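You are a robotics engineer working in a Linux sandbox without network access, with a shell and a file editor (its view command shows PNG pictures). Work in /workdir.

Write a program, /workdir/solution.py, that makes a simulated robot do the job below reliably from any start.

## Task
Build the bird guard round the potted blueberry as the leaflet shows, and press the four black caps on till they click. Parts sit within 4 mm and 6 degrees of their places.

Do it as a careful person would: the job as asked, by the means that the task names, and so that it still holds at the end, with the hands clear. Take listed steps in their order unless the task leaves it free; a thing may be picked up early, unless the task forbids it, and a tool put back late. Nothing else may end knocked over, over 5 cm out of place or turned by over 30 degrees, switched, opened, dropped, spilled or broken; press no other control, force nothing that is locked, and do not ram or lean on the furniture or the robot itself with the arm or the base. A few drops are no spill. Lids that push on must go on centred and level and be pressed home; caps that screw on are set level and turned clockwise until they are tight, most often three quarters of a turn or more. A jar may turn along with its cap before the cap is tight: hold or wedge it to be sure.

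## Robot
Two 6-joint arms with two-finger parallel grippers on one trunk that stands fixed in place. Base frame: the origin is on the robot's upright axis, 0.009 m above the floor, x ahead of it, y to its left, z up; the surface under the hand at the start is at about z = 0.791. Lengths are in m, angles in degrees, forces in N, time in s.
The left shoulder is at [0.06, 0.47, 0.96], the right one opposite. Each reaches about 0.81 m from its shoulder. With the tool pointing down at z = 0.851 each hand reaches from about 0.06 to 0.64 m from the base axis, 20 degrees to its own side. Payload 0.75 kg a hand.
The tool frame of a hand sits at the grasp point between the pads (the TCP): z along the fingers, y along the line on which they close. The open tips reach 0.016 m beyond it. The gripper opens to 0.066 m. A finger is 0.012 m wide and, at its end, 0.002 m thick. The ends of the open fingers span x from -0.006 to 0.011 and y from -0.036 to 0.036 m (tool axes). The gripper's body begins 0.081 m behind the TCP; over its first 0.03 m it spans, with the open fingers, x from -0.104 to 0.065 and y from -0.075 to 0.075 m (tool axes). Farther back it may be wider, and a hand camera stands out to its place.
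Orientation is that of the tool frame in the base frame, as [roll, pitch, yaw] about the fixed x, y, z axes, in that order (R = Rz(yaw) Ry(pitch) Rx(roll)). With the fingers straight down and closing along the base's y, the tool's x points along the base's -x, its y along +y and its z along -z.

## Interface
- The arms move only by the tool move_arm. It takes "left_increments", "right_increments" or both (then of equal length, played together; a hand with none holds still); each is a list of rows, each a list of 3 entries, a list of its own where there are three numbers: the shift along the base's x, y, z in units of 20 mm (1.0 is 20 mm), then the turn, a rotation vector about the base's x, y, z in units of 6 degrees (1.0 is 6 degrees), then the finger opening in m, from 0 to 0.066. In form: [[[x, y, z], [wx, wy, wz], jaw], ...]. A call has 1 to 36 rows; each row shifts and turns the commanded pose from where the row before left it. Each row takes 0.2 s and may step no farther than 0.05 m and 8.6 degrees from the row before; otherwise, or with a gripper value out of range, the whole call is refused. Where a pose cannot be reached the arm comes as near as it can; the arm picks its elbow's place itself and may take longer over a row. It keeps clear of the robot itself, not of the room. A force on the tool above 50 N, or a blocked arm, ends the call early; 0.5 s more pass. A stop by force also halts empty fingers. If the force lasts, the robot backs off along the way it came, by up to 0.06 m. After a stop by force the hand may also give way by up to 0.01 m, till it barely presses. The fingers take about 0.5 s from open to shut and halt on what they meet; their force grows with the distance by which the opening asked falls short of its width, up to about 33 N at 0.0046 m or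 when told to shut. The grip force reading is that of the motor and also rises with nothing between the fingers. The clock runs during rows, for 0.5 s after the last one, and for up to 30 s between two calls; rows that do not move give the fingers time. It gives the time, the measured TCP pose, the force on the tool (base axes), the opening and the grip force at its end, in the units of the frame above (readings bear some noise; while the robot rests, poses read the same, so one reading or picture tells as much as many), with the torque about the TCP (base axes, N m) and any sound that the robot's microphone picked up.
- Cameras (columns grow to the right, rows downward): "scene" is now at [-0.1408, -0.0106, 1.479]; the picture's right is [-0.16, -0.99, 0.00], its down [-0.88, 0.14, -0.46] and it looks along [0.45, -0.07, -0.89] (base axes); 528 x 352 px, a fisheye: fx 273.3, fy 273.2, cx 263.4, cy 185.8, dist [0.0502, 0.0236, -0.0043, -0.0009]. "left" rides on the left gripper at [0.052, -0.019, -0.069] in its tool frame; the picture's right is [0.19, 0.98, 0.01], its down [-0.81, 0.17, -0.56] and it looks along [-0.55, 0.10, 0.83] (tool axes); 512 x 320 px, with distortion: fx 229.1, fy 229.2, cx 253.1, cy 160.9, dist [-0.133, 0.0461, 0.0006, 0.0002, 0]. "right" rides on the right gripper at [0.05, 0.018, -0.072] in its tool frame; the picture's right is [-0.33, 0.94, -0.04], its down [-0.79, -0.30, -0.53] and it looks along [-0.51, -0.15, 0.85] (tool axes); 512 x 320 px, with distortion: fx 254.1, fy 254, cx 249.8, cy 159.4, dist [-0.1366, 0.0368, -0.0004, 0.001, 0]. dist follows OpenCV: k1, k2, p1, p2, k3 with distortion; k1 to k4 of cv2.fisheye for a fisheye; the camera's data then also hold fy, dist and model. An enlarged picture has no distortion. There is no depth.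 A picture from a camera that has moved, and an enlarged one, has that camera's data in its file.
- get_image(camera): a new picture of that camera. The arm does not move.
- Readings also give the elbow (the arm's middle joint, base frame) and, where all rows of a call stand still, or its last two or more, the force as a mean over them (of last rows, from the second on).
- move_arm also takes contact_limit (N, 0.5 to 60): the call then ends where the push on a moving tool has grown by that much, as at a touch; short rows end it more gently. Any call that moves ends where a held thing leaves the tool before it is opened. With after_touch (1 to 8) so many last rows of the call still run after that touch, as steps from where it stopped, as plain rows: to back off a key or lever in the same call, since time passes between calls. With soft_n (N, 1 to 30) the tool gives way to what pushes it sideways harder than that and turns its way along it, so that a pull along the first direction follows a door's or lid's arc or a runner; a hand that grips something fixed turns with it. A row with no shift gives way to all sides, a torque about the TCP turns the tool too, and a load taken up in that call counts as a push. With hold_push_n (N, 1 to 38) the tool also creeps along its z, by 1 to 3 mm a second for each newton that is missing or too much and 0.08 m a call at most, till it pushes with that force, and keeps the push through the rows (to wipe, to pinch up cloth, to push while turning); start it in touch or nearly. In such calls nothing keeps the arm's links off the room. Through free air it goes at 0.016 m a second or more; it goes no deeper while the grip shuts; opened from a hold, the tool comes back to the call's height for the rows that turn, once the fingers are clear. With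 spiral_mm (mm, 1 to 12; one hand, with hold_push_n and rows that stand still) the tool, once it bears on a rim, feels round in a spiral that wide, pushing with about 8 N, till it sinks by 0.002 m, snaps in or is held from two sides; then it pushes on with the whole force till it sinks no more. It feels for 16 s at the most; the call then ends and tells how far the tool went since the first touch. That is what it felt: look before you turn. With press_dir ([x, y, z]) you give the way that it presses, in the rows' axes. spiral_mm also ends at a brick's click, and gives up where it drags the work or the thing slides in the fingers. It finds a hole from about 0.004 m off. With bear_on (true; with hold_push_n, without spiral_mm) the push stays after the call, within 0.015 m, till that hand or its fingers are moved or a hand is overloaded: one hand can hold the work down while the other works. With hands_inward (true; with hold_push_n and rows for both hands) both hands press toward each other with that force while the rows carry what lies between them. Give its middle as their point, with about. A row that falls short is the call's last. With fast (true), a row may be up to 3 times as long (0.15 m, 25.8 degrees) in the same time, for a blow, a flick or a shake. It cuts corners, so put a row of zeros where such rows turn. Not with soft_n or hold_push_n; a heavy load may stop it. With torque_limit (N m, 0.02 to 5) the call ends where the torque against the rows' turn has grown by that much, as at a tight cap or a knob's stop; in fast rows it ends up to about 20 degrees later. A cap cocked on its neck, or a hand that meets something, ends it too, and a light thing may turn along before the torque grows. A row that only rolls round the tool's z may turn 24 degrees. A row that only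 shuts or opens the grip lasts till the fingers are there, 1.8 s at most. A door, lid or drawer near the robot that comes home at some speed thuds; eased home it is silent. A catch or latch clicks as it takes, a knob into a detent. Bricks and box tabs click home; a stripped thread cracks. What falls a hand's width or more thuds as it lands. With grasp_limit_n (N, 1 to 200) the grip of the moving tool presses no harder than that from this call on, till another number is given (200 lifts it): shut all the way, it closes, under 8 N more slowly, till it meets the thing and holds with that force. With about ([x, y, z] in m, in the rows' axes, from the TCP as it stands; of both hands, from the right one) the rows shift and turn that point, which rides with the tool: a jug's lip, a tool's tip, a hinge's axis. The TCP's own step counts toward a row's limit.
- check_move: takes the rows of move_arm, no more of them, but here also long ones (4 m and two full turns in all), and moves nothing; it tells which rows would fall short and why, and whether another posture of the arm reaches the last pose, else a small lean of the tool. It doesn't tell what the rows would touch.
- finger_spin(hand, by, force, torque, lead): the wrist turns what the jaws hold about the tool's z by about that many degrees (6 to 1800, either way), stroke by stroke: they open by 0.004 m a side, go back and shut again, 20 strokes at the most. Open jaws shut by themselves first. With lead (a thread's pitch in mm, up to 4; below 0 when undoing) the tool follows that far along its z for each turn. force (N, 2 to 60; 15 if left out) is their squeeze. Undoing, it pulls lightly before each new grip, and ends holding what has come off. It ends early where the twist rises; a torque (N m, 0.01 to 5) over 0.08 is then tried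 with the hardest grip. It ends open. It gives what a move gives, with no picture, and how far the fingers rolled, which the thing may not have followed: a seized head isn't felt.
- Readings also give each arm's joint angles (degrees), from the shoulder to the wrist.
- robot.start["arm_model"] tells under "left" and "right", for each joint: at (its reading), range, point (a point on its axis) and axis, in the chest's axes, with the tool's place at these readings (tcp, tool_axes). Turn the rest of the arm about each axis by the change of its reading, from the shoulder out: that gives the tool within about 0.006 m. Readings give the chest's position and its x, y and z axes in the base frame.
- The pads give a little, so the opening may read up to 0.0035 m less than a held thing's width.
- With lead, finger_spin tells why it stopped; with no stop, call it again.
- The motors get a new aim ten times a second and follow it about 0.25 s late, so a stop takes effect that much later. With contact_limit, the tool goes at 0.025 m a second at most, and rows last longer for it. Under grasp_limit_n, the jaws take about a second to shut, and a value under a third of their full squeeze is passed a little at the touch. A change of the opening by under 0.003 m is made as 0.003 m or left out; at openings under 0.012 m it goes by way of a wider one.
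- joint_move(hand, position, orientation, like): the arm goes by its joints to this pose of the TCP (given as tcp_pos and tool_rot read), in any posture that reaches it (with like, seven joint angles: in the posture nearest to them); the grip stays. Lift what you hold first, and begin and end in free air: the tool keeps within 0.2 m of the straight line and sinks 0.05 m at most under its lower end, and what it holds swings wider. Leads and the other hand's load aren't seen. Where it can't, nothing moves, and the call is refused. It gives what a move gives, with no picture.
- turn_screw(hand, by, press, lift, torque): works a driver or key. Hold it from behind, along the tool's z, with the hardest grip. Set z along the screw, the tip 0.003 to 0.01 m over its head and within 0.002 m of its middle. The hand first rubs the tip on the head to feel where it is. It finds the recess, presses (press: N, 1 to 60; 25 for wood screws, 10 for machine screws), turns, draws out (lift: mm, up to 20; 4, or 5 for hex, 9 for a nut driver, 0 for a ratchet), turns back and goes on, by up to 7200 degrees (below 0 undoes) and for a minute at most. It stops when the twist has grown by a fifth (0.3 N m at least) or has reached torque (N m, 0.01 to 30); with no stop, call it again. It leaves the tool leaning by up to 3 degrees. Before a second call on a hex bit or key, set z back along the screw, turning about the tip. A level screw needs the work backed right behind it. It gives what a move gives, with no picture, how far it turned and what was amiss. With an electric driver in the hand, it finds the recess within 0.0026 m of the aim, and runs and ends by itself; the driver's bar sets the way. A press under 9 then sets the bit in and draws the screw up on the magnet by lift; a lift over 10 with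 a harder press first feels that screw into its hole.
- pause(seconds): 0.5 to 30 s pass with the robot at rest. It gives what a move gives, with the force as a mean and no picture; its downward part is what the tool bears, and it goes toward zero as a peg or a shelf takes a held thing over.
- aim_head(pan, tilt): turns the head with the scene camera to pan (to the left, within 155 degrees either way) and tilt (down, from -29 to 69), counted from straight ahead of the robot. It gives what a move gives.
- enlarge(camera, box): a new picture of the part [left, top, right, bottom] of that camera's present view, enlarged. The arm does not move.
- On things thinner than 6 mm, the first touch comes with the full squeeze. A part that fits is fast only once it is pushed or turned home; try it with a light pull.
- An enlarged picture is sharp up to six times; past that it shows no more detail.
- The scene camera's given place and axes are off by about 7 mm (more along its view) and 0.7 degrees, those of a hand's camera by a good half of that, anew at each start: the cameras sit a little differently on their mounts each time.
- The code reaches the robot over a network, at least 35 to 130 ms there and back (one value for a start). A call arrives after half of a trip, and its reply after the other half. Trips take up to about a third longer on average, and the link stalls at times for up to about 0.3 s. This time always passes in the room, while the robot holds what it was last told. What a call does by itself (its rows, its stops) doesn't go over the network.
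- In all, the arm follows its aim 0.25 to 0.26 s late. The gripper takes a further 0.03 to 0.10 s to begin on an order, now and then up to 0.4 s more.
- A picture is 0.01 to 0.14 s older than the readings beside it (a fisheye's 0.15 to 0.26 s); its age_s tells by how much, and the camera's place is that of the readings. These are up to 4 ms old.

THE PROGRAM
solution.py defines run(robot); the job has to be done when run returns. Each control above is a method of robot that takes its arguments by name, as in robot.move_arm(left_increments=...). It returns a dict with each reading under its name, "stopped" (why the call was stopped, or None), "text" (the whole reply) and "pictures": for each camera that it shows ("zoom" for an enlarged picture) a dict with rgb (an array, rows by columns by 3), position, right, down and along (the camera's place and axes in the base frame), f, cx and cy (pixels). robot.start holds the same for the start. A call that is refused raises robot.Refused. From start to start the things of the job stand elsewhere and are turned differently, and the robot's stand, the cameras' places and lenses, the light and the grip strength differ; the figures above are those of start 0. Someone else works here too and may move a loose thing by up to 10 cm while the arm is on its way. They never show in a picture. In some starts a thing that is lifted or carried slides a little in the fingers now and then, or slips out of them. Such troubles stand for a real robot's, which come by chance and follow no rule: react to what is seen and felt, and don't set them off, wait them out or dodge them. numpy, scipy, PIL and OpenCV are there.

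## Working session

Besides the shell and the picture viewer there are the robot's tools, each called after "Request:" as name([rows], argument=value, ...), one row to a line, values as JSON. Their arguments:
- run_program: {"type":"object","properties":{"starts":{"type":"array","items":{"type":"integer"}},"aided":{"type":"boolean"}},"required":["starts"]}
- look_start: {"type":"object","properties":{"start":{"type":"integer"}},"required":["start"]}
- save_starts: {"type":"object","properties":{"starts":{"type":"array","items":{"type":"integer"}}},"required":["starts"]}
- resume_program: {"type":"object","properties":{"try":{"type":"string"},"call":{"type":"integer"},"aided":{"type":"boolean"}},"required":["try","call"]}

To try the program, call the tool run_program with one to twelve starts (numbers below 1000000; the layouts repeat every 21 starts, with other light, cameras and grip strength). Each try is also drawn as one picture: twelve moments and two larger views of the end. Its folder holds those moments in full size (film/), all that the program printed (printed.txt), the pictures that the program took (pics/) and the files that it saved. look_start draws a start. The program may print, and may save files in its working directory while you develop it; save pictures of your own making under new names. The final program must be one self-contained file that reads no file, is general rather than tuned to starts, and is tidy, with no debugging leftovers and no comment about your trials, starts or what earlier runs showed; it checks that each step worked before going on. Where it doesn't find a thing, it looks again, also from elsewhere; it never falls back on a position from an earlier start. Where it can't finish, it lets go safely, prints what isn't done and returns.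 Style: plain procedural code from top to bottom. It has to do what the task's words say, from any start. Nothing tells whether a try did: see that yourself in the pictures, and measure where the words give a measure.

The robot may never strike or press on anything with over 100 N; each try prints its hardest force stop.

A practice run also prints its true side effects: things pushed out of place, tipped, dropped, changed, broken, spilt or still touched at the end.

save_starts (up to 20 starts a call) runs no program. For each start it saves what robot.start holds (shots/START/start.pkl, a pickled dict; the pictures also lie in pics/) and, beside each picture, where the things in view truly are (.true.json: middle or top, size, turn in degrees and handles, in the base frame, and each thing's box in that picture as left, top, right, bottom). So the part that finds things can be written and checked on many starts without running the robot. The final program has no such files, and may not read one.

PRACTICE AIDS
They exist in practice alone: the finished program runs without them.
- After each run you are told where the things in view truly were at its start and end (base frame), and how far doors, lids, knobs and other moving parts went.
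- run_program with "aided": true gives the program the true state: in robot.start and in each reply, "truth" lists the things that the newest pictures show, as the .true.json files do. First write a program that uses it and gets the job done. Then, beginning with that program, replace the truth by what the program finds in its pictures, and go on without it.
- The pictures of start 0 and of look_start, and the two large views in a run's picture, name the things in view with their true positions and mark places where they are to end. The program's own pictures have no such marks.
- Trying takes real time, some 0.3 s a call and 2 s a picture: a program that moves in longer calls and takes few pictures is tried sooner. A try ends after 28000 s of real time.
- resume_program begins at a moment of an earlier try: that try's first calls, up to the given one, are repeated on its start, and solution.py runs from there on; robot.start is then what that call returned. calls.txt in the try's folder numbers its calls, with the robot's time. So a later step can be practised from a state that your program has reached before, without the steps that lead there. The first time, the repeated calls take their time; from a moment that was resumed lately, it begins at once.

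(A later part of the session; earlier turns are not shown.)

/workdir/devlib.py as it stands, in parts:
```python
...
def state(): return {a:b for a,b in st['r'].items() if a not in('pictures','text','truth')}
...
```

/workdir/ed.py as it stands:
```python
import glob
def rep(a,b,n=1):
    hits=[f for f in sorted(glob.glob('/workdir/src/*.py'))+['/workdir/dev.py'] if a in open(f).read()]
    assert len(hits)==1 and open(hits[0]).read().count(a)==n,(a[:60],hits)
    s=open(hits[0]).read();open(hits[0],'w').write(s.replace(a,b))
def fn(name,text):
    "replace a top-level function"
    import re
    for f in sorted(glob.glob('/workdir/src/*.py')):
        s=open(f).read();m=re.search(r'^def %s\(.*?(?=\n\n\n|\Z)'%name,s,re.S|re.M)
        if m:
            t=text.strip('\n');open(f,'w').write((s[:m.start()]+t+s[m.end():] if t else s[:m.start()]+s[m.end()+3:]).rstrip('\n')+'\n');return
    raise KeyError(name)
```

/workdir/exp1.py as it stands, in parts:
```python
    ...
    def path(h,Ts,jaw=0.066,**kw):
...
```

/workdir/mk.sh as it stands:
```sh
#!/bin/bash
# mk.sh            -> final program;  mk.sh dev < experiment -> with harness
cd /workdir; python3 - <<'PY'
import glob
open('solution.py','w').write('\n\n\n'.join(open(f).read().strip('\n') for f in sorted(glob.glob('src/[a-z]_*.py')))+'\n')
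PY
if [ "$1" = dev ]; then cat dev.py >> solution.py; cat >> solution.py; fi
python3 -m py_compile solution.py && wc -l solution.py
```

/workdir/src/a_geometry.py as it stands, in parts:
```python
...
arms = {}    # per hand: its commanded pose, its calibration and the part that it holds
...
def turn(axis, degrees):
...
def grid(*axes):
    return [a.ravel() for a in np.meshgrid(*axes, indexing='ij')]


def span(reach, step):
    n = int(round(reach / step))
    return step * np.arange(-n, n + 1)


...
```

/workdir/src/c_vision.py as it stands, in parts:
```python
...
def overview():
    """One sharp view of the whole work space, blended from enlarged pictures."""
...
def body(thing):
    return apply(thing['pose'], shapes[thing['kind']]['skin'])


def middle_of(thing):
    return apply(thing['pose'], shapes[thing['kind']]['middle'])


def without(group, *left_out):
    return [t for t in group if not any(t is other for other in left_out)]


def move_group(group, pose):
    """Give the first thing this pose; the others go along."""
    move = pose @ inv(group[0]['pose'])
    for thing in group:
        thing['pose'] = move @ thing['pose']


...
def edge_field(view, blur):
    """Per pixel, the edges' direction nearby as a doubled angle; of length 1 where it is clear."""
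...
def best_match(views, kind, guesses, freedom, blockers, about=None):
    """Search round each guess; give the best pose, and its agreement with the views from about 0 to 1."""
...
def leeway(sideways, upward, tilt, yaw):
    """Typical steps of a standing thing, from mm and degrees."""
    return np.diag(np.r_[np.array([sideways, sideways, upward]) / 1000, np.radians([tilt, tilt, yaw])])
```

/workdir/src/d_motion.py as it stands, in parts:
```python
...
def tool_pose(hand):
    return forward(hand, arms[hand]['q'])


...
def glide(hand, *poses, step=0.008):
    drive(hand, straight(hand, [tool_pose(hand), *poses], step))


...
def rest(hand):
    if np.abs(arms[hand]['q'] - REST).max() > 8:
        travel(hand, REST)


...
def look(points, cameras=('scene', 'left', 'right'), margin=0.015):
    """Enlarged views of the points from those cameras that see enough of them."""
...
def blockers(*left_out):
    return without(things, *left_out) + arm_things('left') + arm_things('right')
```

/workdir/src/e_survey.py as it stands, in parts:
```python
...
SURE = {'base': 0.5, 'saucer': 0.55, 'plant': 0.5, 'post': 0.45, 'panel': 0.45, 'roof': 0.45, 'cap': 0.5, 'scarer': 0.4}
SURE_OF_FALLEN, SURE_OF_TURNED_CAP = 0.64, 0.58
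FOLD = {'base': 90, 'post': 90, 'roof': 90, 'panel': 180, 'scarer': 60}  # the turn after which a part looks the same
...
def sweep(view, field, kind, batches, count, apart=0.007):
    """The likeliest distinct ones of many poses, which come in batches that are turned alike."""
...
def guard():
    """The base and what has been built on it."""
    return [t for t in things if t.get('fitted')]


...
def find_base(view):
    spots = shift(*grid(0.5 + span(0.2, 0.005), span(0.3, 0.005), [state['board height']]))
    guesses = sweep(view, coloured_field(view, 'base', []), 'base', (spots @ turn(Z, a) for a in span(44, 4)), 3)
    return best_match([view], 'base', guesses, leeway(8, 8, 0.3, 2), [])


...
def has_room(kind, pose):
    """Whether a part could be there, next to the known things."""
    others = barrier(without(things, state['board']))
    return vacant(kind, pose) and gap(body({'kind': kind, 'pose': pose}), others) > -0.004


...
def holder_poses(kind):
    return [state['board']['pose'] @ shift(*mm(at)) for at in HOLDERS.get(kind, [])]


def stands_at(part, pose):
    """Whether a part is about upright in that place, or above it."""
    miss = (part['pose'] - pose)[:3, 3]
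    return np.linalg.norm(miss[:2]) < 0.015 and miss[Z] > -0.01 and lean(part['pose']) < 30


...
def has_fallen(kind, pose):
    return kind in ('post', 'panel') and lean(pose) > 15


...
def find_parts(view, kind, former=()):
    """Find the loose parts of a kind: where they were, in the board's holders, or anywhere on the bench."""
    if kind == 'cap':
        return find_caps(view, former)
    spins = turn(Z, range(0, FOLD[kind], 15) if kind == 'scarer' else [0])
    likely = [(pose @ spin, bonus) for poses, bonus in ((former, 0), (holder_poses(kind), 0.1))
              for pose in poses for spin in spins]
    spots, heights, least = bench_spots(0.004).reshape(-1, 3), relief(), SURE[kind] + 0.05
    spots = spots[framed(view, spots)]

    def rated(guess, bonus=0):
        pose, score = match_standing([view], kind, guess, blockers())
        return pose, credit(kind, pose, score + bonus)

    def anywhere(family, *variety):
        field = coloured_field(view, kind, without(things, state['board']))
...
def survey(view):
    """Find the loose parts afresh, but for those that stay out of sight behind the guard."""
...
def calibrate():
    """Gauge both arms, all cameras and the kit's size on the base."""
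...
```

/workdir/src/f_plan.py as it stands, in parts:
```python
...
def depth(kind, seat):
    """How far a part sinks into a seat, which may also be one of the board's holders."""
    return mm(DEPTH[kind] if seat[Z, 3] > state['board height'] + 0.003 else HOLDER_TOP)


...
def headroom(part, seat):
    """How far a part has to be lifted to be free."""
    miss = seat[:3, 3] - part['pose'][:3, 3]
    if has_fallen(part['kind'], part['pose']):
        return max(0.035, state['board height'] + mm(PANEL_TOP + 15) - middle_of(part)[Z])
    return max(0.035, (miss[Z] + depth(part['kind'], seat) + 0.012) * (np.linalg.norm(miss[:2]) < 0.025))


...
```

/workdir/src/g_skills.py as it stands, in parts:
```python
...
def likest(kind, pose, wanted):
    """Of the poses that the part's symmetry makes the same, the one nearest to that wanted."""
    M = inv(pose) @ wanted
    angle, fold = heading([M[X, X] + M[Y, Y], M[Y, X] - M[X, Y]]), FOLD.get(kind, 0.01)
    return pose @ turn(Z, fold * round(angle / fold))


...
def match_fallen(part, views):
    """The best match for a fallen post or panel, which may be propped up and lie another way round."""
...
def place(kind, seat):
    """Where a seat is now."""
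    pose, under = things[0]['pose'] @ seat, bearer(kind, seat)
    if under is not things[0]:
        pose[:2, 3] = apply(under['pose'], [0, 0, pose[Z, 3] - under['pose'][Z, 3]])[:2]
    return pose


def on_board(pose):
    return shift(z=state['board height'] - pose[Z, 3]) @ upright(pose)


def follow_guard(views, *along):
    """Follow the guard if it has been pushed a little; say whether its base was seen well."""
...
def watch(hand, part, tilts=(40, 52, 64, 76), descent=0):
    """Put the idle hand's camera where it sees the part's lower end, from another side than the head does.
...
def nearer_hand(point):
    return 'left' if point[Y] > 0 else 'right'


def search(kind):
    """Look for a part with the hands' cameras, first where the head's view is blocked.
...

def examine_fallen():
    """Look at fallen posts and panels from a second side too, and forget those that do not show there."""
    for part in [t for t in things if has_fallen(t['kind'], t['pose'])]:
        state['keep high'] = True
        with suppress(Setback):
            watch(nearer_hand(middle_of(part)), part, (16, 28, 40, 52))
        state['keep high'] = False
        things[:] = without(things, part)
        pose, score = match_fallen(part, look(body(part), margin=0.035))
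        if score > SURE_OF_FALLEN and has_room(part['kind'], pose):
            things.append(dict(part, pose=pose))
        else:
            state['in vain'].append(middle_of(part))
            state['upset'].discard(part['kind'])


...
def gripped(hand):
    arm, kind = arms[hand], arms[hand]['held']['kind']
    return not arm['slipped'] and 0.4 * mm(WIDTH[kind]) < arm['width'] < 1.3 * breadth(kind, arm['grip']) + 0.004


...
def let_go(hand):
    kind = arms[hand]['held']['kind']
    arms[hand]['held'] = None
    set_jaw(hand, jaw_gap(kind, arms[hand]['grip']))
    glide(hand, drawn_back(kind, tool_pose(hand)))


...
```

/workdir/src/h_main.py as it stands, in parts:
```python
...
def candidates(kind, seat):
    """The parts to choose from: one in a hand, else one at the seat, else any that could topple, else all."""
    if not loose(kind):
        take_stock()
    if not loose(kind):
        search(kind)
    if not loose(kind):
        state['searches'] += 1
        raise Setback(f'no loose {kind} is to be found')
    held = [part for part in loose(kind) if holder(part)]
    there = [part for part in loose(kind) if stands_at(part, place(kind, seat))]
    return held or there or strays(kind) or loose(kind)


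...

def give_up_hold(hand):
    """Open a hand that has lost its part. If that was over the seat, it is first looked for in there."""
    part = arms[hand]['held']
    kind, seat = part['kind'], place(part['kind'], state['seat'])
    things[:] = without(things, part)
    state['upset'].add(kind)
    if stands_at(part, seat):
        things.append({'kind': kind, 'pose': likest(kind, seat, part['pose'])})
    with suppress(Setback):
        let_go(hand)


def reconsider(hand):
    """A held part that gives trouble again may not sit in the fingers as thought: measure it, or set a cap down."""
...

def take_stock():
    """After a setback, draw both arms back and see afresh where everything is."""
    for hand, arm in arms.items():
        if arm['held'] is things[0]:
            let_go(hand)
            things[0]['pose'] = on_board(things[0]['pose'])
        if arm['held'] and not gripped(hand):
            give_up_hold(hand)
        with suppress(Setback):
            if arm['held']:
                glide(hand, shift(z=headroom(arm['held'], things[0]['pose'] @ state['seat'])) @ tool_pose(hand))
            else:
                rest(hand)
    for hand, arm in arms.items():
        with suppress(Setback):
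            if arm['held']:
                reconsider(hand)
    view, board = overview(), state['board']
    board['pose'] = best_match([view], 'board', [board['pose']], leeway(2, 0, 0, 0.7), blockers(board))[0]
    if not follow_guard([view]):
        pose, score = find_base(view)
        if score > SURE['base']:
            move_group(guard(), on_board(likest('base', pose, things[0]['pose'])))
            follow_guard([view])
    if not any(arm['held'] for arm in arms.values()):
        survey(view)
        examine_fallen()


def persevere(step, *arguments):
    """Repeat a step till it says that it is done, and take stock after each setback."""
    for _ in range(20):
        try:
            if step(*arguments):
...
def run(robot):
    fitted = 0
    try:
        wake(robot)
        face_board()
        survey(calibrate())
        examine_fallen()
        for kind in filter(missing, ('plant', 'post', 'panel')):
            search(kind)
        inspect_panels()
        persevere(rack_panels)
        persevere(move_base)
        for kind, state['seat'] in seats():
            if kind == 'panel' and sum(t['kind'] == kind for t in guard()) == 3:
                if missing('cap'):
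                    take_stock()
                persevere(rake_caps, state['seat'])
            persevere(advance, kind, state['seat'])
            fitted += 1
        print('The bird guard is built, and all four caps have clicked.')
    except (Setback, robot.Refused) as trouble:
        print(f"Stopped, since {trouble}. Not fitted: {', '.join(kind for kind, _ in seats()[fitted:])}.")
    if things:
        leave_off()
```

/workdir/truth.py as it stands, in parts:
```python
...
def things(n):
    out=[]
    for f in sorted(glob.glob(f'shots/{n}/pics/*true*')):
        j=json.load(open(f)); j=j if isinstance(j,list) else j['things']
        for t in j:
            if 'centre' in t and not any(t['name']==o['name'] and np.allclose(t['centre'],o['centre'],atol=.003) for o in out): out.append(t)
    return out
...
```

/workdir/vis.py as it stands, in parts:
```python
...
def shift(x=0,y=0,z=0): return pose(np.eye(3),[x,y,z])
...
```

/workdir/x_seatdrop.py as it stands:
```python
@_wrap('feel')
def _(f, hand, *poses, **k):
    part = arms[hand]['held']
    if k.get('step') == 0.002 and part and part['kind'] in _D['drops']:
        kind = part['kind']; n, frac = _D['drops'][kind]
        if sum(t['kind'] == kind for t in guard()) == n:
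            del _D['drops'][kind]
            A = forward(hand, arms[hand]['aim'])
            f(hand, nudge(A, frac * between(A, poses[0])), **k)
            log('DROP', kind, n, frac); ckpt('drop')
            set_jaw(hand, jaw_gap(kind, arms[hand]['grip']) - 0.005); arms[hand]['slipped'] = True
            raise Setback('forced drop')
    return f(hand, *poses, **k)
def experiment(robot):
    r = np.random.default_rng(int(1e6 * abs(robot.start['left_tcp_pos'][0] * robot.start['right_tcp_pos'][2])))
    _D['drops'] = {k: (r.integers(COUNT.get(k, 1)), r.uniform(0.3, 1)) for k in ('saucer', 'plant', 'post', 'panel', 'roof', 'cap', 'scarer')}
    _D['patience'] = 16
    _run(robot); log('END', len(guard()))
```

```bash
cd /workdir && for n in 130 135; do echo "== $n"; awk '/DROP post/{p=1} p' runs/043_start$n/log.txt | grep -v "CKPT seat\|  to seat\|match post slr\|File\|\^\^" | cut -c1-150 | head -58; done
```

```text
== 130
#167 348s DROP post 0 0.3314852230134099
#167 348s CKPT drop wall 515 cpu 86
#168 348s SETBACK forced drop ['advance', 'carry_on', 'seat_part']
#178 363s survey ro72 po88 po87 po65 pa88 pa78 pa62 pa63 sc76 ca72
#178 363s plan left seat 0.4 grip [  0.    0.  157.7] t45 [[-2, 11, 104, 48, 71, -107], [25, 33, 68, 42, 55, -69]]
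#181 398s match post sl 0.78 [ 0.3  0.1 -0.3  0.   0.  -0.2] err [0.4 5.1 1.1] lean 0.1/0
#185 404s took left post True width 22.4 20.6 [ 0.6 -0.7 -0.6 -0.2  0.  -0.1]
#188 406s match post sl 0.72 [-0.8 -0.5 -0.4 -0.3 -0.  -0.2] err [0.8 5.  0.4] lean 0.2/1
#188 406s plan left seat 0.1 grip [  0.9   0.2 157.5] t45 [[25, 33, 67, 42, 56, -68]]
#244 482s match post sl 0.01 [0. 0. 0. 0. 0. 0.] 
#244 482s SETBACK the post is not seen where it should be ['advance', 'sits', 'is_home', 'measure', 'match']
#251 488s survey ro72 po88 po65 pa87 pa78 pa60 pa62 sc69 ca72
#251 488s plan left seat 0.4 grip [  0.    0.  157.7] t45 [[-3, 1, 118, 48, 71, -112], [25, 34, 67, 42, 56, -69]]
#254 524s match post sl 0.74 [ 0.3  0.1 -0.4 -0.   0.  -0.4] err [0.2 5.2 1. ] lean 0.1/0
#257 528s took left post True width 22.4 21.3 [-0.   1.  -0.4  0.1 -0.1 -0.2]
#260 530s match post sl 0.78 [ 2.   1.1  0.   0.2 -0.4 -0.1] err [ 1.5  5.8 -0.1] lean 0.3/0
#260 530s plan left seat 0.1 grip [  0.5   0.1 157.3] t45 [[25, 34, 67, 43, 56, -69]]
#282 556s CKPT step 3 ('post',) wall 1066 cpu 277
#282 556s plan left hand over 3.2 grip [ 0.   0.  76.3] t45 [[-2, 46, 63, 46, 78, -104], [50, 15, 83, 36, 51, -56]]
#285 563s match post sl 0.69 [-0.3 -0.2 -0.1 -0.   0.1  0.1] err [0.5 6.8 1.4] lean 0.1/0
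#289 568s took left post True width 22.4 21.6 [ 0.1  0.6 -0.5 -0.1 -0.1  0.1]
#292 571s match post sl 0.68 [ 0.4  0.3 -0.8 -0.   0.1 -0. ] err [ 1.7  6.8 -0.3] lean 0.3/0
#292 571s plan left hand over 2.7 grip [ 0.4  0.1 76.6] t45 [[42, 4, 98, 42, 53, -67]]
#301 585s took right post True width 22.2 21.4 [-0.3  0.4 -0.8  0.1  0.1 -0.2]
#303 588s plan right seat 0.4 grip [ -0.3   0.4 156.9] t55 [[48, 46, 50, -44, 43, 57]]
#335 622s SETBACK the post has turned in the fingers ['advance', 'carry_on', 'seat_part', 'line_up']
#343 632s plan right hand over 9.9 grip [  1.4   0.5 153.1] t10 [[57, 13, 71, 8, 89, -32]]
#351 681s took left post True width 22.3 21.1 [-0.4  0.4 -0.9 -0.1  0.  -0. ]
#353 684s plan left hand over 2.2 grip [-0.4  0.4 75.4] t75 [[51, 13, 118, 116, 42, -135]]
#361 697s took right post True width 22.2 21.1 [ 1.3  0.6 -0.4 -0.1  0.  -0.4]
#363 700s plan right seat 0.6 grip [  1.3   0.6 157.3] t55 [[48, 46, 49, -44, 43, 56]]
#396 739s match post lr -0.15 [0. 0. 0. 0. 0. 0.] 
#402 758s match post sr -0.03 [0. 0. 0. 0. 0. 0.] 
#402 758s SETBACK the post is not seen where it should be ['advance', 'sits', 'is_home', 'measure', 'match']
#409 764s survey ro65 po61 po60 pa87 pa81 pa76 pa69 sc53 ca83 ca77
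#412 799s fallen post sl 0.50 [ 227.2    8.6    1.6   -2.     4.  -179.4] err [160.8 128.8  -5.7] lean 102.5/106
#414 799s fallen post sl 0.78 [-24.3  11.5  24.7   1.6  19.1 -19.2] err [3.5 6.5 1.3] lean 106.6/106
#414 799s plan right hand over 14.2 grip [-5.7  0.   9.6] t135 [[33, 49, 54, 22, 52, -15], [44, 24, 110, 121, 56, -142]]
#418 831s fallen post slr 0.80 [ 0.2 -0.6 -0.4  0.2 -0.1  0.2] err [3.5 6.2 1.2] lean 106.4/106
#428 868s SETBACK the right hand missed the post ['advance', 'carry_on', 'pick_up', 'take']
#436 878s survey ro64 po62 pa82 pa82 pa79 pa68 sc53 ca87 ca72
#439 912s fallen post sr 0.70 [ 36.3   9.8 -23.3   4.9 -14.   21.4] err [5.3 7.3 0.9] lean 103.0/103
#439 912s SETBACK no hand can take the post to its place ['advance', 'carry_on', 'plan']
#446 930s survey ro64 po71 pa82 pa82 pa79 pa70 sc56 ca86 ca75
#449 965s fallen post sl 0.85 [-2.3  0.2  2.   0.7  0.8 -0. ] err [2.4 7.5 2.1] lean 103.1/103
#449 965s SETBACK no hand can take the post to its place ['advance', 'carry_on', 'plan']
#456 982s survey ro65 po65 pa82 pa82 pa79 pa71 sc56 ca87 ca80
#459 1018s fallen post sl 0.84 [ 0.9 -3.5  1.1 -3.3 -6.3  2.2] err [3.3 6.6 1.2] lean 102.9/103
#459 1018s SETBACK no hand can take the post to its place ['advance', 'carry_on', 'plan']
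#466 1035s survey ro65 po58 pa82 pa82 pa78 pa71 sc56 ca87 ca72
#469 1070s fallen post sl 0.84 [-3.   0.7  2.8 -0.3  0.2 -0.5] err [1.  6.9 3.2] lean 103.7/103
#469 1070s SETBACK no hand can take the post to its place ['advance', 'carry_on', 'plan']
#476 1086s survey ro64 po51 pa82 pa82 pa78 pa71 sc56 ca88 ca73
#479 1121s fallen post sl 0.83 [-0.9  0.2  0.9  0.1  0.1 -0.1] err [0.1 7.  4. ] lean 103.5/103
#479 1121s SETBACK no hand can take the post to its place ['advance', 'carry_on', 'plan']
#486 1135s survey ro65 po62 pa82 pa82 pa78 pa71 sc55 ca86 ca71
#489 1171s fallen post sl 0.85 [-33.7  -2.2  30.2 -18.1  26.3 -28.2] err [3.9 6.9 0.5] lean 103.1/103
#489 1171s SETBACK no hand can take the post to its place ['advance', 'carry_on', 'plan']
== 135
#213 431s DROP post 1 0.4857371002132145
#213 431s CKPT drop wall 683 cpu 105
#214 432s SETBACK forced drop ['advance', 'carry_on', 'seat_part']
#224 446s survey ro71 po84 po75 po81 pa86 pa81 pa79 pa77 sc81 ca94 ca94 ca92 ca91
#225 446s fallen post s 0.80 [-58.1   5.   29.2  -0.3  -5.8  -0.7] err [ 103.8   -2.  -106.3] lean 95.9/6
#225 446s plan left hand over 2.2 grip [ 0.   0.  77.9] t55 [[39, 4, 141, -107, 36, 138], [48, 13, 91, 53, 43, -71]]
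#228 489s match post sl 0.70 [ 0.5  0.3 -0.2 -0.   0.  -0.7] err [ 1.7 -3.3 -0. ] lean 0.0/0
#233 494s took left post True width 22.6 27.4 [-0.2 -0.2 -0.2  0.1 -0.1  0.5]
#236 496s match post sl 0.72 [-0.2 -0.   0.7  0.2  0.6  0.5] err [ 1.8 -2.2  0.9] lean 1.1/0
#236 496s plan left hand over 2.3 grip [-0.9  0.1 77. ] t56 [[61, 19, 83, 45, 35, -57]]
#245 514s took right post True width 22.6 27.3 [-0.5 -0.2 -0.8 -0.1 -0.  -0. ]
#247 517s plan right seat 0.3 grip [ -0.5  -0.2 160.2] t55 [[50, 41, 59, -48, 42, 62]]
#322 589s SETBACK the right arm cannot go straight there ['advance', 'carry_on', 'seat_part', 'line_up', 'glide', 'straight']
#330 599s plan right hand over 10.1 grip [ -0.6  -0.6 154.9] t87 [[52, 20, 85, 103, 40, -110]]
#339 617s took left post True width 22.6 27.1 [ 0.6 -0.1 -2.  -0.1  0.   0.1]
#341 620s plan left hand over 8.1 grip [ 0.6 -0.1 75.9] t65 [[37, 9, 116, 87, 46, -115]]
#349 630s took right post True width 22.6 26.8 [ 0.6 -0.3  0.7 -0.1  0.2 -0. ]
#351 633s plan right seat 6.3 grip [  0.6  -0.3 161.7] t65 [[40, 50, 46, -8, 19, 9]]
#352 640s SETBACK the right arm finds no clear way ['advance', 'carry_on', 'seat_part', 'travel']
#364 654s plan right seat 6.3 grip [  0.7  -0.2 161.8] t65 [[40, 50, 46, -8, 18, 9]]
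#364 654s SETBACK the right arm finds no clear way ['advance', 'carry_on', 'seat_part', 'travel']
#376 671s plan right seat 6.3 grip [  0.6  -0.4 161.8] t65 [[40, 50, 46, -8, 18, 9]]
#376 671s SETBACK the right arm finds no clear way ['advance', 'carry_on', 'seat_part', 'travel']
#388 688s plan right seat 6.3 grip [  0.3  -0.1 161.9] t65 [[40, 50, 47, -8, 18, 9]]
#388 688s SETBACK the right arm finds no clear way ['advance', 'carry_on', 'seat_part', 'travel']
#400 704s plan right seat 6.2 grip [  0.4  -0.1 162. ] t65 [[40, 50, 46, -8, 19, 9]]
#400 704s SETBACK the right arm finds no clear way ['advance', 'carry_on', 'seat_part', 'travel']
#412 719s plan right seat 6.2 grip [  0.6  -0.2 162.3] t65 [[40, 50, 46, -8, 19, 8]]
#412 719s SETBACK the right arm finds no clear way ['advance', 'carry_on', 'seat_part', 'travel']
#423 732s plan right seat 6.2 grip [  0.5  -0.1 162.3] t65 [[40, 50, 46, -8, 19, 8]]
#423 732s SETBACK the right arm finds no clear way ['advance', 'carry_on', 'seat_part', 'travel']
#434 746s plan right seat 6.2 grip [  0.6  -0.1 162.4] t65 [[40, 50, 46, -8, 19, 8]]
#434 746s SETBACK the right arm finds no clear way ['advance', 'carry_on', 'seat_part', 'travel']
#445 760s plan right seat 6.2 grip [  0.5  -0.1 162.4] t65 [[40, 50, 46, -8, 19, 8]]
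#445 760s SETBACK the right arm finds no clear way ['advance', 'carry_on', 'seat_part', 'travel']
#456 773s plan right seat 6.1 grip [  0.5  -0.1 162.4] t65 [[40, 50, 46, -7, 19, 8]]
#456 773s SETBACK the right arm finds no clear way ['advance', 'carry_on', 'seat_part', 'travel']
#467 787s plan right seat 6.1 grip [  0.5  -0.1 162.3] t65 [[40, 50, 46, -8, 19, 8]]
#467 787s SETBACK the right arm finds no clear way ['advance', 'carry_on', 'seat_part', 'travel']
#478 800s plan right seat 6.1 grip [  0.5  -0.1 162.3] t65 [[40, 50, 46, -8, 19, 8]]
#478 800s SETBACK the right arm finds no clear way ['advance', 'carry_on', 'seat_part', 'travel']
#498 834s END 4
```

```bash
cd /workdir && python3 - <<'EOF'
import cv2,numpy as np
ims=[cv2.imread(f) for f in ('runs/043_start130/o/0178_survey.jpg','runs/043_start135/o/0224_survey.jpg','runs/043_start141/o/0201_survey.jpg','runs/043_start147/o/0301_survey.jpg')]
ims=[cv2.resize(i[80:780,250:1350],None,fx=.72,fy=.72,interpolation=cv2.INTER_AREA) for i in ims]
cv2.imwrite('v/m.png',np.vstack([np.hstack(ims[:2]),np.hstack(ims[2:])]))
EOF
```

```text
(no output)
```

View /workdir/v/m.png

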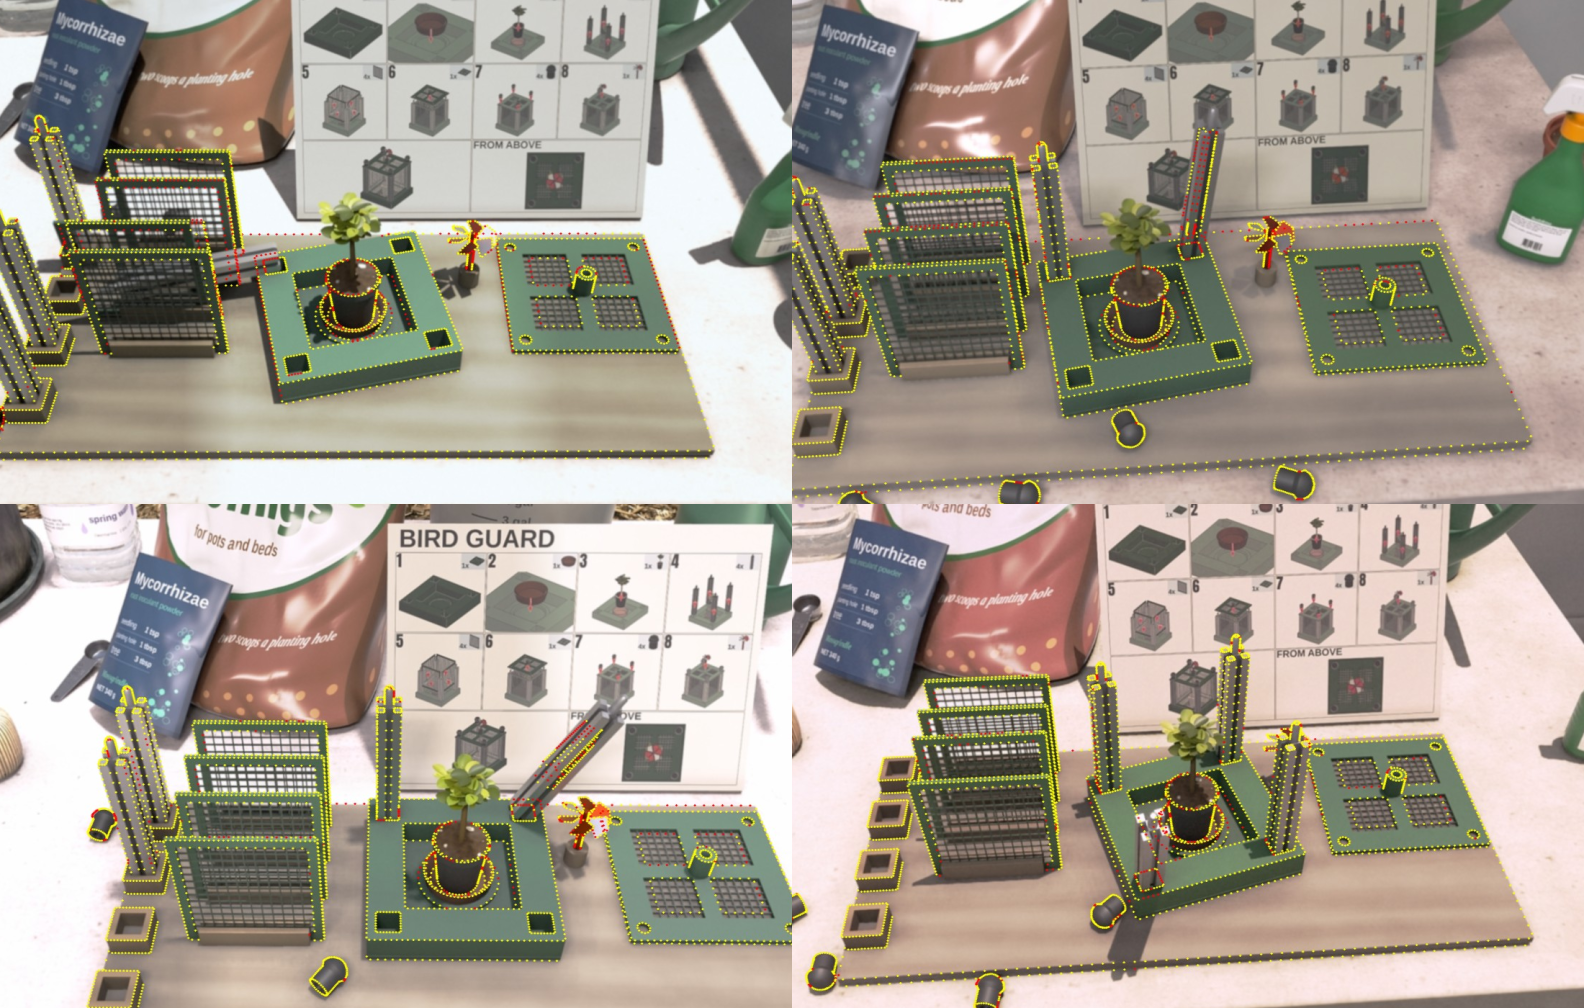

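```bash
cd /workdir && sed -n 70,96p src/e_survey.py; cat src/b_shapes.py | sed -n 1,12p; sed -n 76,161p src/b_shapes.py
```

```text
def patches(batches, size):
    """Split each batch of poses into groups that lie close enough together to be seen alike."""
    for poses in filter(len, batches):
        keys = (poses[:, :2, 3] - poses[:, :2, 3].min(0)) // size @ [100, 1]
        yield from (poses[keys == key] for key in np.unique(keys))


def sweep(view, field, kind, batches, count, apart=0.007):
    """The likeliest distinct ones of many poses, which come in batches that are turned alike."""
    found, scores = [np.zeros((0, 4, 4))], [[]]
    for poses in patches(batches, 0.1 if kind in ('saucer', 'plant', 'cap') else 0.4):
        typical = shift(*(poses[:, :3, 3].mean(0) - poses[len(poses) // 2, :3, 3])) @ poses[len(poses) // 2]
        edges = chance.permutation(outline(view, kind, typical))
        for samples, keep in ((28, len(poses) // 15 + 20), (250, 20)):
            score = agreement(view, field, edges[:samples], typical, poses) / (len(edges[:samples]) + 20)
            best = np.argsort(-score)[:keep]
            poses, score = poses[best], score[best]
        found.append(poses)
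        scores.append(score)
    poses = np.concatenate(found)[np.argsort(-np.concatenate(scores))]
    distinct = []
    while len(poses) and len(distinct) < count:
        distinct.append(poses[0])
        poses = poses[(np.linalg.norm(poses[:, :3, 3] - poses[0, :3, 3], axis=1) > apart)
                      | (np.abs(poses[:, :3, :3] - poses[0, :3, :3]).max((1, 2)) > 0.35)]
    return distinct

# ---------------------------------------------------------------- shapes (drawn in mm)

BASE_TOP, BASE_FLOOR, PITCH = 31, 5, 70
POST_SHOULDER, POST_TOP, POST_HALF = 168, 188.5, 11.1
PANEL_HALF, PANEL_TOP = 64, 140.3
SAUCER_FLOOR, ROOF_PLATE, ROOF_BOSS = 3.5, 5, 31.5
BOARD_THICK, HOLDER_TOP, RAIL_HALF = 12, 20.2, 51
HOLDERS = {'post': [(-98.2 + 70 * i, 309.8) for i in range(4)],  # fixed to the board, from its middle
           'panel': [(-29.4 + 48.6 * i, 194) for i in range(4)],
           'scarer': [(69.7, -121)]}


def draw_kit(scale):
    """The kit's shapes, with scale metres to a drawn millimetre."""
    state['scale'] = scale
    shapes['base'] = shape(
        scale, [apply(turn(Z, a), block((54.2, 89.7), (-89.7, 89.7), (0, BASE_TOP))) for a in (0, 90, 180, 270)]
        + [block((-55, 55), (-55, 55), (0, BASE_FLOOR))],
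        [square(0, 0, 89.7, 7), square(0, BASE_TOP, 89.7), square(0, BASE_TOP, 54.2), square(0, BASE_FLOOR, 54.2, 7),
         fourfold(square(PITCH, BASE_TOP, 11.4, 3)), circle(0, 10, 39.7, 36)], step=18)

    h, top = POST_HALF, POST_SHOULDER
    pin = [(4.2, top), (4.2, 185), (2.3, POST_TOP)]
    shapes['post'] = shape(
        scale, [block((-h, h), (-h, h), (0, top)), lathe(pin, range(0, 360, 45))],
        [fourfold(line((h, h, 0), (h, h, top), 7), line((h, 2.7, 0), (h, 2.7, top - 4), 12),
                  line((2.7, h, 0), (2.7, h, top - 4), 12), square((h + 4.4) / 2, top, (h - 4.4) / 2, 2.3),
                  square((h + 2.7) / 2, 0, (h - 2.7) / 2, 2)), circle(0, POST_TOP, 2.3, 8)], [pin])
    shapes['pin'] = shape(scale, [lathe(pin, range(0, 360, 45))], [circle(0, POST_TOP, 2.3, 8)], [pin])

    w, top = PANEL_HALF, PANEL_TOP
    bars = [((w, 0), (w, top), 5), ((-w, 0), (-w, top), 5), ((-w, top), (w, top), 4), ((-w, 0), (w, 0), 6),
            ((w - 8.4, 10), (w - 8.4, top - 10), 9), ((8.4 - w, 10), (8.4 - w, top - 10), 9),
            ((9 - w, top - 9.2), (w - 9, top - 9.2), 8), ((9 - w, 9.2), (w - 9, 9.2), 9)]
    shapes['panel'] = shape(scale, [block((-1.9, 1.9), (-w, w), (0, top))],
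                            [line((x, *a), (x, *b), step) for x in (-1.9, 1.9) for a, b, step in bars], step=12)

    boss = [(10.2, ROOF_PLATE), (10.2, ROOF_BOSS)]
    shapes['roof'] = shape(
        scale, [block((-84.2, 84.2), (-84.2, 84.2), (0, ROOF_PLATE)), lathe(boss)],
        [square(0, 0, 84.2, 7), square(0, ROOF_PLATE, 84.2, 6), circle(0, ROOF_BOSS, 10.2, 20),
         circle(0, ROOF_BOSS, 5.4, 14), fourfold(circle(PITCH, ROOF_PLATE, 5.9, 12), square(30, ROOF_PLATE, 21.5, 9))],
        [boss], step=14)

    wall = [(29.5, 0), (34, 17.8), (32.9, 17.8), (27.6, SAUCER_FLOOR)]
    shapes['saucer'] = shape(
        scale, [lathe(wall, (a, a + 24)) for a in range(0, 360, 24)] + [lathe([(29.5, 0), (29.5, SAUCER_FLOOR)])],
        [circle(0, 0, 29.5, 40), circle(0, 17.8, 34, 60), circle(0, 17.8, 32.2, 30), circle(0, 4.4, 27, 30)])

    body, collar = [(20.3, 0), (25.2, 47.7)], [(26.9, 47.7), (26.9, 56)]
    crown = [(14, 98), (31, 112), (31, 136), (14, 150)]
    shapes['plant'] = shape(
        scale, [lathe(body), lathe(collar), lathe(crown, range(0, 360, 45)), block((-3, 3), (-3, 3), (56, 100))],
        [circle(0, 0, 20.3, 40), circle(0, 56, 26.9, 48), circle(0, 56, 24.9, 30)], [body, collar])

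    stem, kite = [(2.9, 0), (2.9, 73)], [(4, -0.8, 0), (21.8, -13.9, 0), (26.4, 0.2, 0), (18.3, 10.3, 0)]
    vanes = [apply(shift(z=66.6) @ turn(Z, a) @ turn(X, 29), kite) for a in range(46, 360, 60)]
    shapes['scarer'] = shape(
        scale, [lathe(stem)] + [np.vstack([vane, vane - [0, 0, 0.8]]) for vane in vanes],
        [circle(0, 0, 2.9, 12)] + [line(vane[i - 1], vane[i], 3.5) for vane in vanes for i in range(4)], [stem], step=7)

    neck = [(10.1, 0), (10.1, 17)]
    knob = [(10.1, 17), (12.8, 21), (11.4, 25.4), (8.4, 28.9), (4.6, 31.2), (0.5, 32)]
    shapes['cap'] = shape(scale, [lathe(neck), lathe(knob)], [circle(0, 0, 10.1, 28)], [neck, knob], step=6)

    solids = [block((-149.8, 149.8), (-330.7, 330.7), (-BOARD_THICK, 0))]
    edges = [rectangle(0, 0, z, 149.8, 330.7, 10) for z in (0, -BOARD_THICK)]
    for kind, half_x, half_y in (('post', 18.7, 18.7), ('panel', 9, RAIL_HALF), ('scarer', 10, 10)):
        for x, y in HOLDERS[kind]:
            solids.append(block((x - half_x, x + half_x), (y - half_y, y + half_y), (0, HOLDER_TOP)))
            edges += [rectangle(x, y, z, half_x, half_y, 3) for z in (0, HOLDER_TOP)] * (kind == 'post')
    shapes['board'] = shape(scale, solids, edges, step=60)

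    # Seen from the board: the room that the loose parts may take up.
    shapes['kit'] = shape(scale, [block((-225, 295), (-440, 440), (0, 152)), block((-225, 295), (196, 440), (0, 201))],
                          step=300)

    # Seen from the board: the bench, and the room kept for the leaflet and for what stands behind and beside it.
    leaflet = np.vstack([block((162, 600), (-430, 82), [-12]), block((205, 600), (-430, 82), [270])])
    shapes['bench'] = shape(scale, [block((-230, 900), (-900, 900), (-200, -BOARD_THICK)), leaflet,
                                    block((280, 900), (-900, 900), (-12, 400)),
                                    block((-190, 900), (445, 900), (-12, 65)),
                                    block((-190, 900), (540, 900), (-12, 325)),
                                    block((-190, 900), (-900, -425), (-12, 325))], step=300)


def draw_robot():
    shapes['finger'] = shape(0.001, [np.vstack([block((-3, 11), (0, 2.5), [16]), block((-27, 30), (0, 28), [-50]),
                                                block((-22, 22), (0, 30), [-62])])], step=8)
    shapes['forearm'] = shape(0.001, [block((0, 315), (-30, 30), (-26, 26))], step=26)
    for hand in SIDE:
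        cube = apply(arms[hand]['mount'], block((-9, 9), (-9, 9), (-22, -4)) / 1000) * 1000
        shapes[hand] = shape(0.001, [block((-20, 20), (-75, 75), (-104, -64)), cube,
                                     block((-108, -60), (-22, 22), (-135, -88)),
                                     block((-62, -20), (-18, 18), (-133, -86)),
                                     block((-28, 28), (-32, 32), (-215, -104))], step=16)
    shapes['stand'] = shape(0.001, [block((-300, 190), (-600, 600), (500, 850)),
                                    block((-300, -40), (-100, 100), (850, 1600))], step=300)
```

```bash
cd /workdir && python3 - <<'EOF'
import sys; sys.path.insert(0,'/workdir')
from ed import *
rep('''    spins = turn(Z, range(0, FOLD[kind], 15) if kind == 'scarer' else [0])
    likely = [(pose @ spin, bonus) for poses, bonus in ((former, 0), (holder_poses(kind), 0.1))
              for pose in poses for spin in spins]
''','''    likely = [(guess, bonus) for poses, bonus in ((former, 0), (holder_poses(kind), 0.1))
              for pose in poses for guess in spun(kind, pose)]
''')
rep('''def stands_at(part, pose):''','''def spun(kind, pose):
    """The pose, or for the scarer, which is free to spin, several all the way round."""
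    return pose @ turn(Z, range(0, FOLD[kind], 15) if kind == 'scarer' else [0])


def stands_at(part, pose):''')
fn('examine_fallen','''
def watch_from_above(part):
    state['keep high'] = True
    with suppress(Setback):
        watch(nearer_hand(middle_of(part)), part, (16, 28, 40, 52))
    state['keep high'] = False


def examine_fallen():
    """Look at fallen posts and panels from a second side too, and forget those that do not show there."""
    for part in [t for t in things if has_fallen(t['kind'], t['pose'])]:
        watch_from_above(part)
        things[:] = without(things, part)
        pose, score = match_fallen(part, look(body(part), margin=0.035))
        if score > SURE_OF_FALLEN and has_room(part['kind'], pose):
            things.append(dict(part, pose=pose))
        else:
            state['in vain'].append(middle_of(part))
            state['upset'].discard(part['kind'])


def find_all(view):
    """Find the loose parts. Tall ones that the head misses are searched for at once, lest an arm runs into them."""
    survey(view)
    examine_fallen()
    for kind in filter(missing, ('plant', 'post', 'panel')):
        search(kind)


def found_in_seat(part):
    """Say whether a dropped part has stayed in its seat, where it may stick half way in and cocked."""
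    kind = part['kind']
    seat = likest(kind, place(kind, state['seat']), part['pose'])
    if not stands_at(part, seat):
        return False
    things.append(part)
    watch_from_above(part)
    views, (roll, pitch) = look(body(part), margin=0.06), grid(span(28, 2), span(28, 2))
    heights = shift(z=np.arange(0, depth(kind, seat) + 0.002, 0.003))
    batches = [heights @ cocked for cocked in seat @ turn(X, roll) @ turn(Y, pitch)]
    guesses = [guess for view in views for guess in sweep(view, edge_field(view, 3), kind, batches, 3)]
    part['pose'], score = best_match(views, kind, [*spun(kind, seat), *guesses], leeway(2, 3, 1, 3), blockers(part))
    if score < SURE[kind] + 0.08:
        things[:] = without(things, part)
        return False
    return True
''')
fn('give_up_hold','')
fn('take_stock','''
def take_stock():
    """After a setback, draw both arms back and see afresh where everything is."""
    dropped = []
    for hand, arm in arms.items():
        if arm['held'] is things[0]:
            let_go(hand)
            things[0]['pose'] = on_board(things[0]['pose'])
        if arm['held'] and not gripped(hand):
            dropped.append(arm['held'])
            things[:] = without(things, arm['held'])
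            state['upset'].add(arm['held']['kind'])
            with suppress(Setback):
                let_go(hand)
        with suppress(Setback):
            if arm['held']:
                glide(hand, shift(z=headroom(arm['held'], things[0]['pose'] @ state['seat'])) @ tool_pose(hand))
            else:
                rest(hand)
    for hand, arm in arms.items():
        with suppress(Setback):
            if arm['held']:
                reconsider(hand)
    view, board = overview(), state['board']
    board['pose'] = best_match([view], 'board', [board['pose']], leeway(2, 0, 0, 0.7), blockers(board))[0]
    if not follow_guard([view]):
        pose, score = find_base(view)
        if score > SURE['base']:
            move_group(guard(), on_board(likest('base', pose, things[0]['pose'])))
            follow_guard([view])
    if not any(arm['held'] for arm in arms.values()) and not any(map(found_in_seat, dropped)):
        find_all(view)
''')
rep('''        survey(calibrate())
        examine_fallen()
        for kind in filter(missing, ('plant', 'post', 'panel')):
            search(kind)
''','''        find_all(calibrate())
''')
EOF
grep -n "def find_all" -A8 src/g_skills.py | head -3
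sed -i "s/    _D\['patience'\] = 16/    _D['patience'] = 12\n    del _D['drops']['saucer'], _D['drops']['plant']\n    for k in [['post'], ['panel'], ['post', 'panel']][r.integers(3)]: del _D['drops'][k]/" x_seatdrop.py; tail -8 x_seatdrop.py
```

```text
264:def find_all(view):
265-    """Find the loose parts. Tall ones that the head misses are searched for at once, lest an arm runs into them."""
266-    survey(view)
    return f(hand, *poses, **k)
def experiment(robot):
    r = np.random.default_rng(int(1e6 * abs(robot.start['left_tcp_pos'][0] * robot.start['right_tcp_pos'][2])))
    _D['drops'] = {k: (r.integers(COUNT.get(k, 1)), r.uniform(0.3, 1)) for k in ('saucer', 'plant', 'post', 'panel', 'roof', 'cap', 'scarer')}
    _D['patience'] = 12
    del _D['drops']['saucer'], _D['drops']['plant']
    for k in [['post'], ['panel'], ['post', 'panel']][r.integers(3)]: del _D['drops'][k]
    _run(robot); log('END', len(guard()))
```

```bash
cd /workdir && sed -i "s/\[\['post'\], \['panel'\], \['post', 'panel'\]\]\[r.integers(3)\]/[['post'], ['panel'], ['panel'], ['post', 'panel']][r.integers(4)]/" x_seatdrop.py && ./mk.sh dev < x_seatdrop.py
```

```text
2580 solution.py
```

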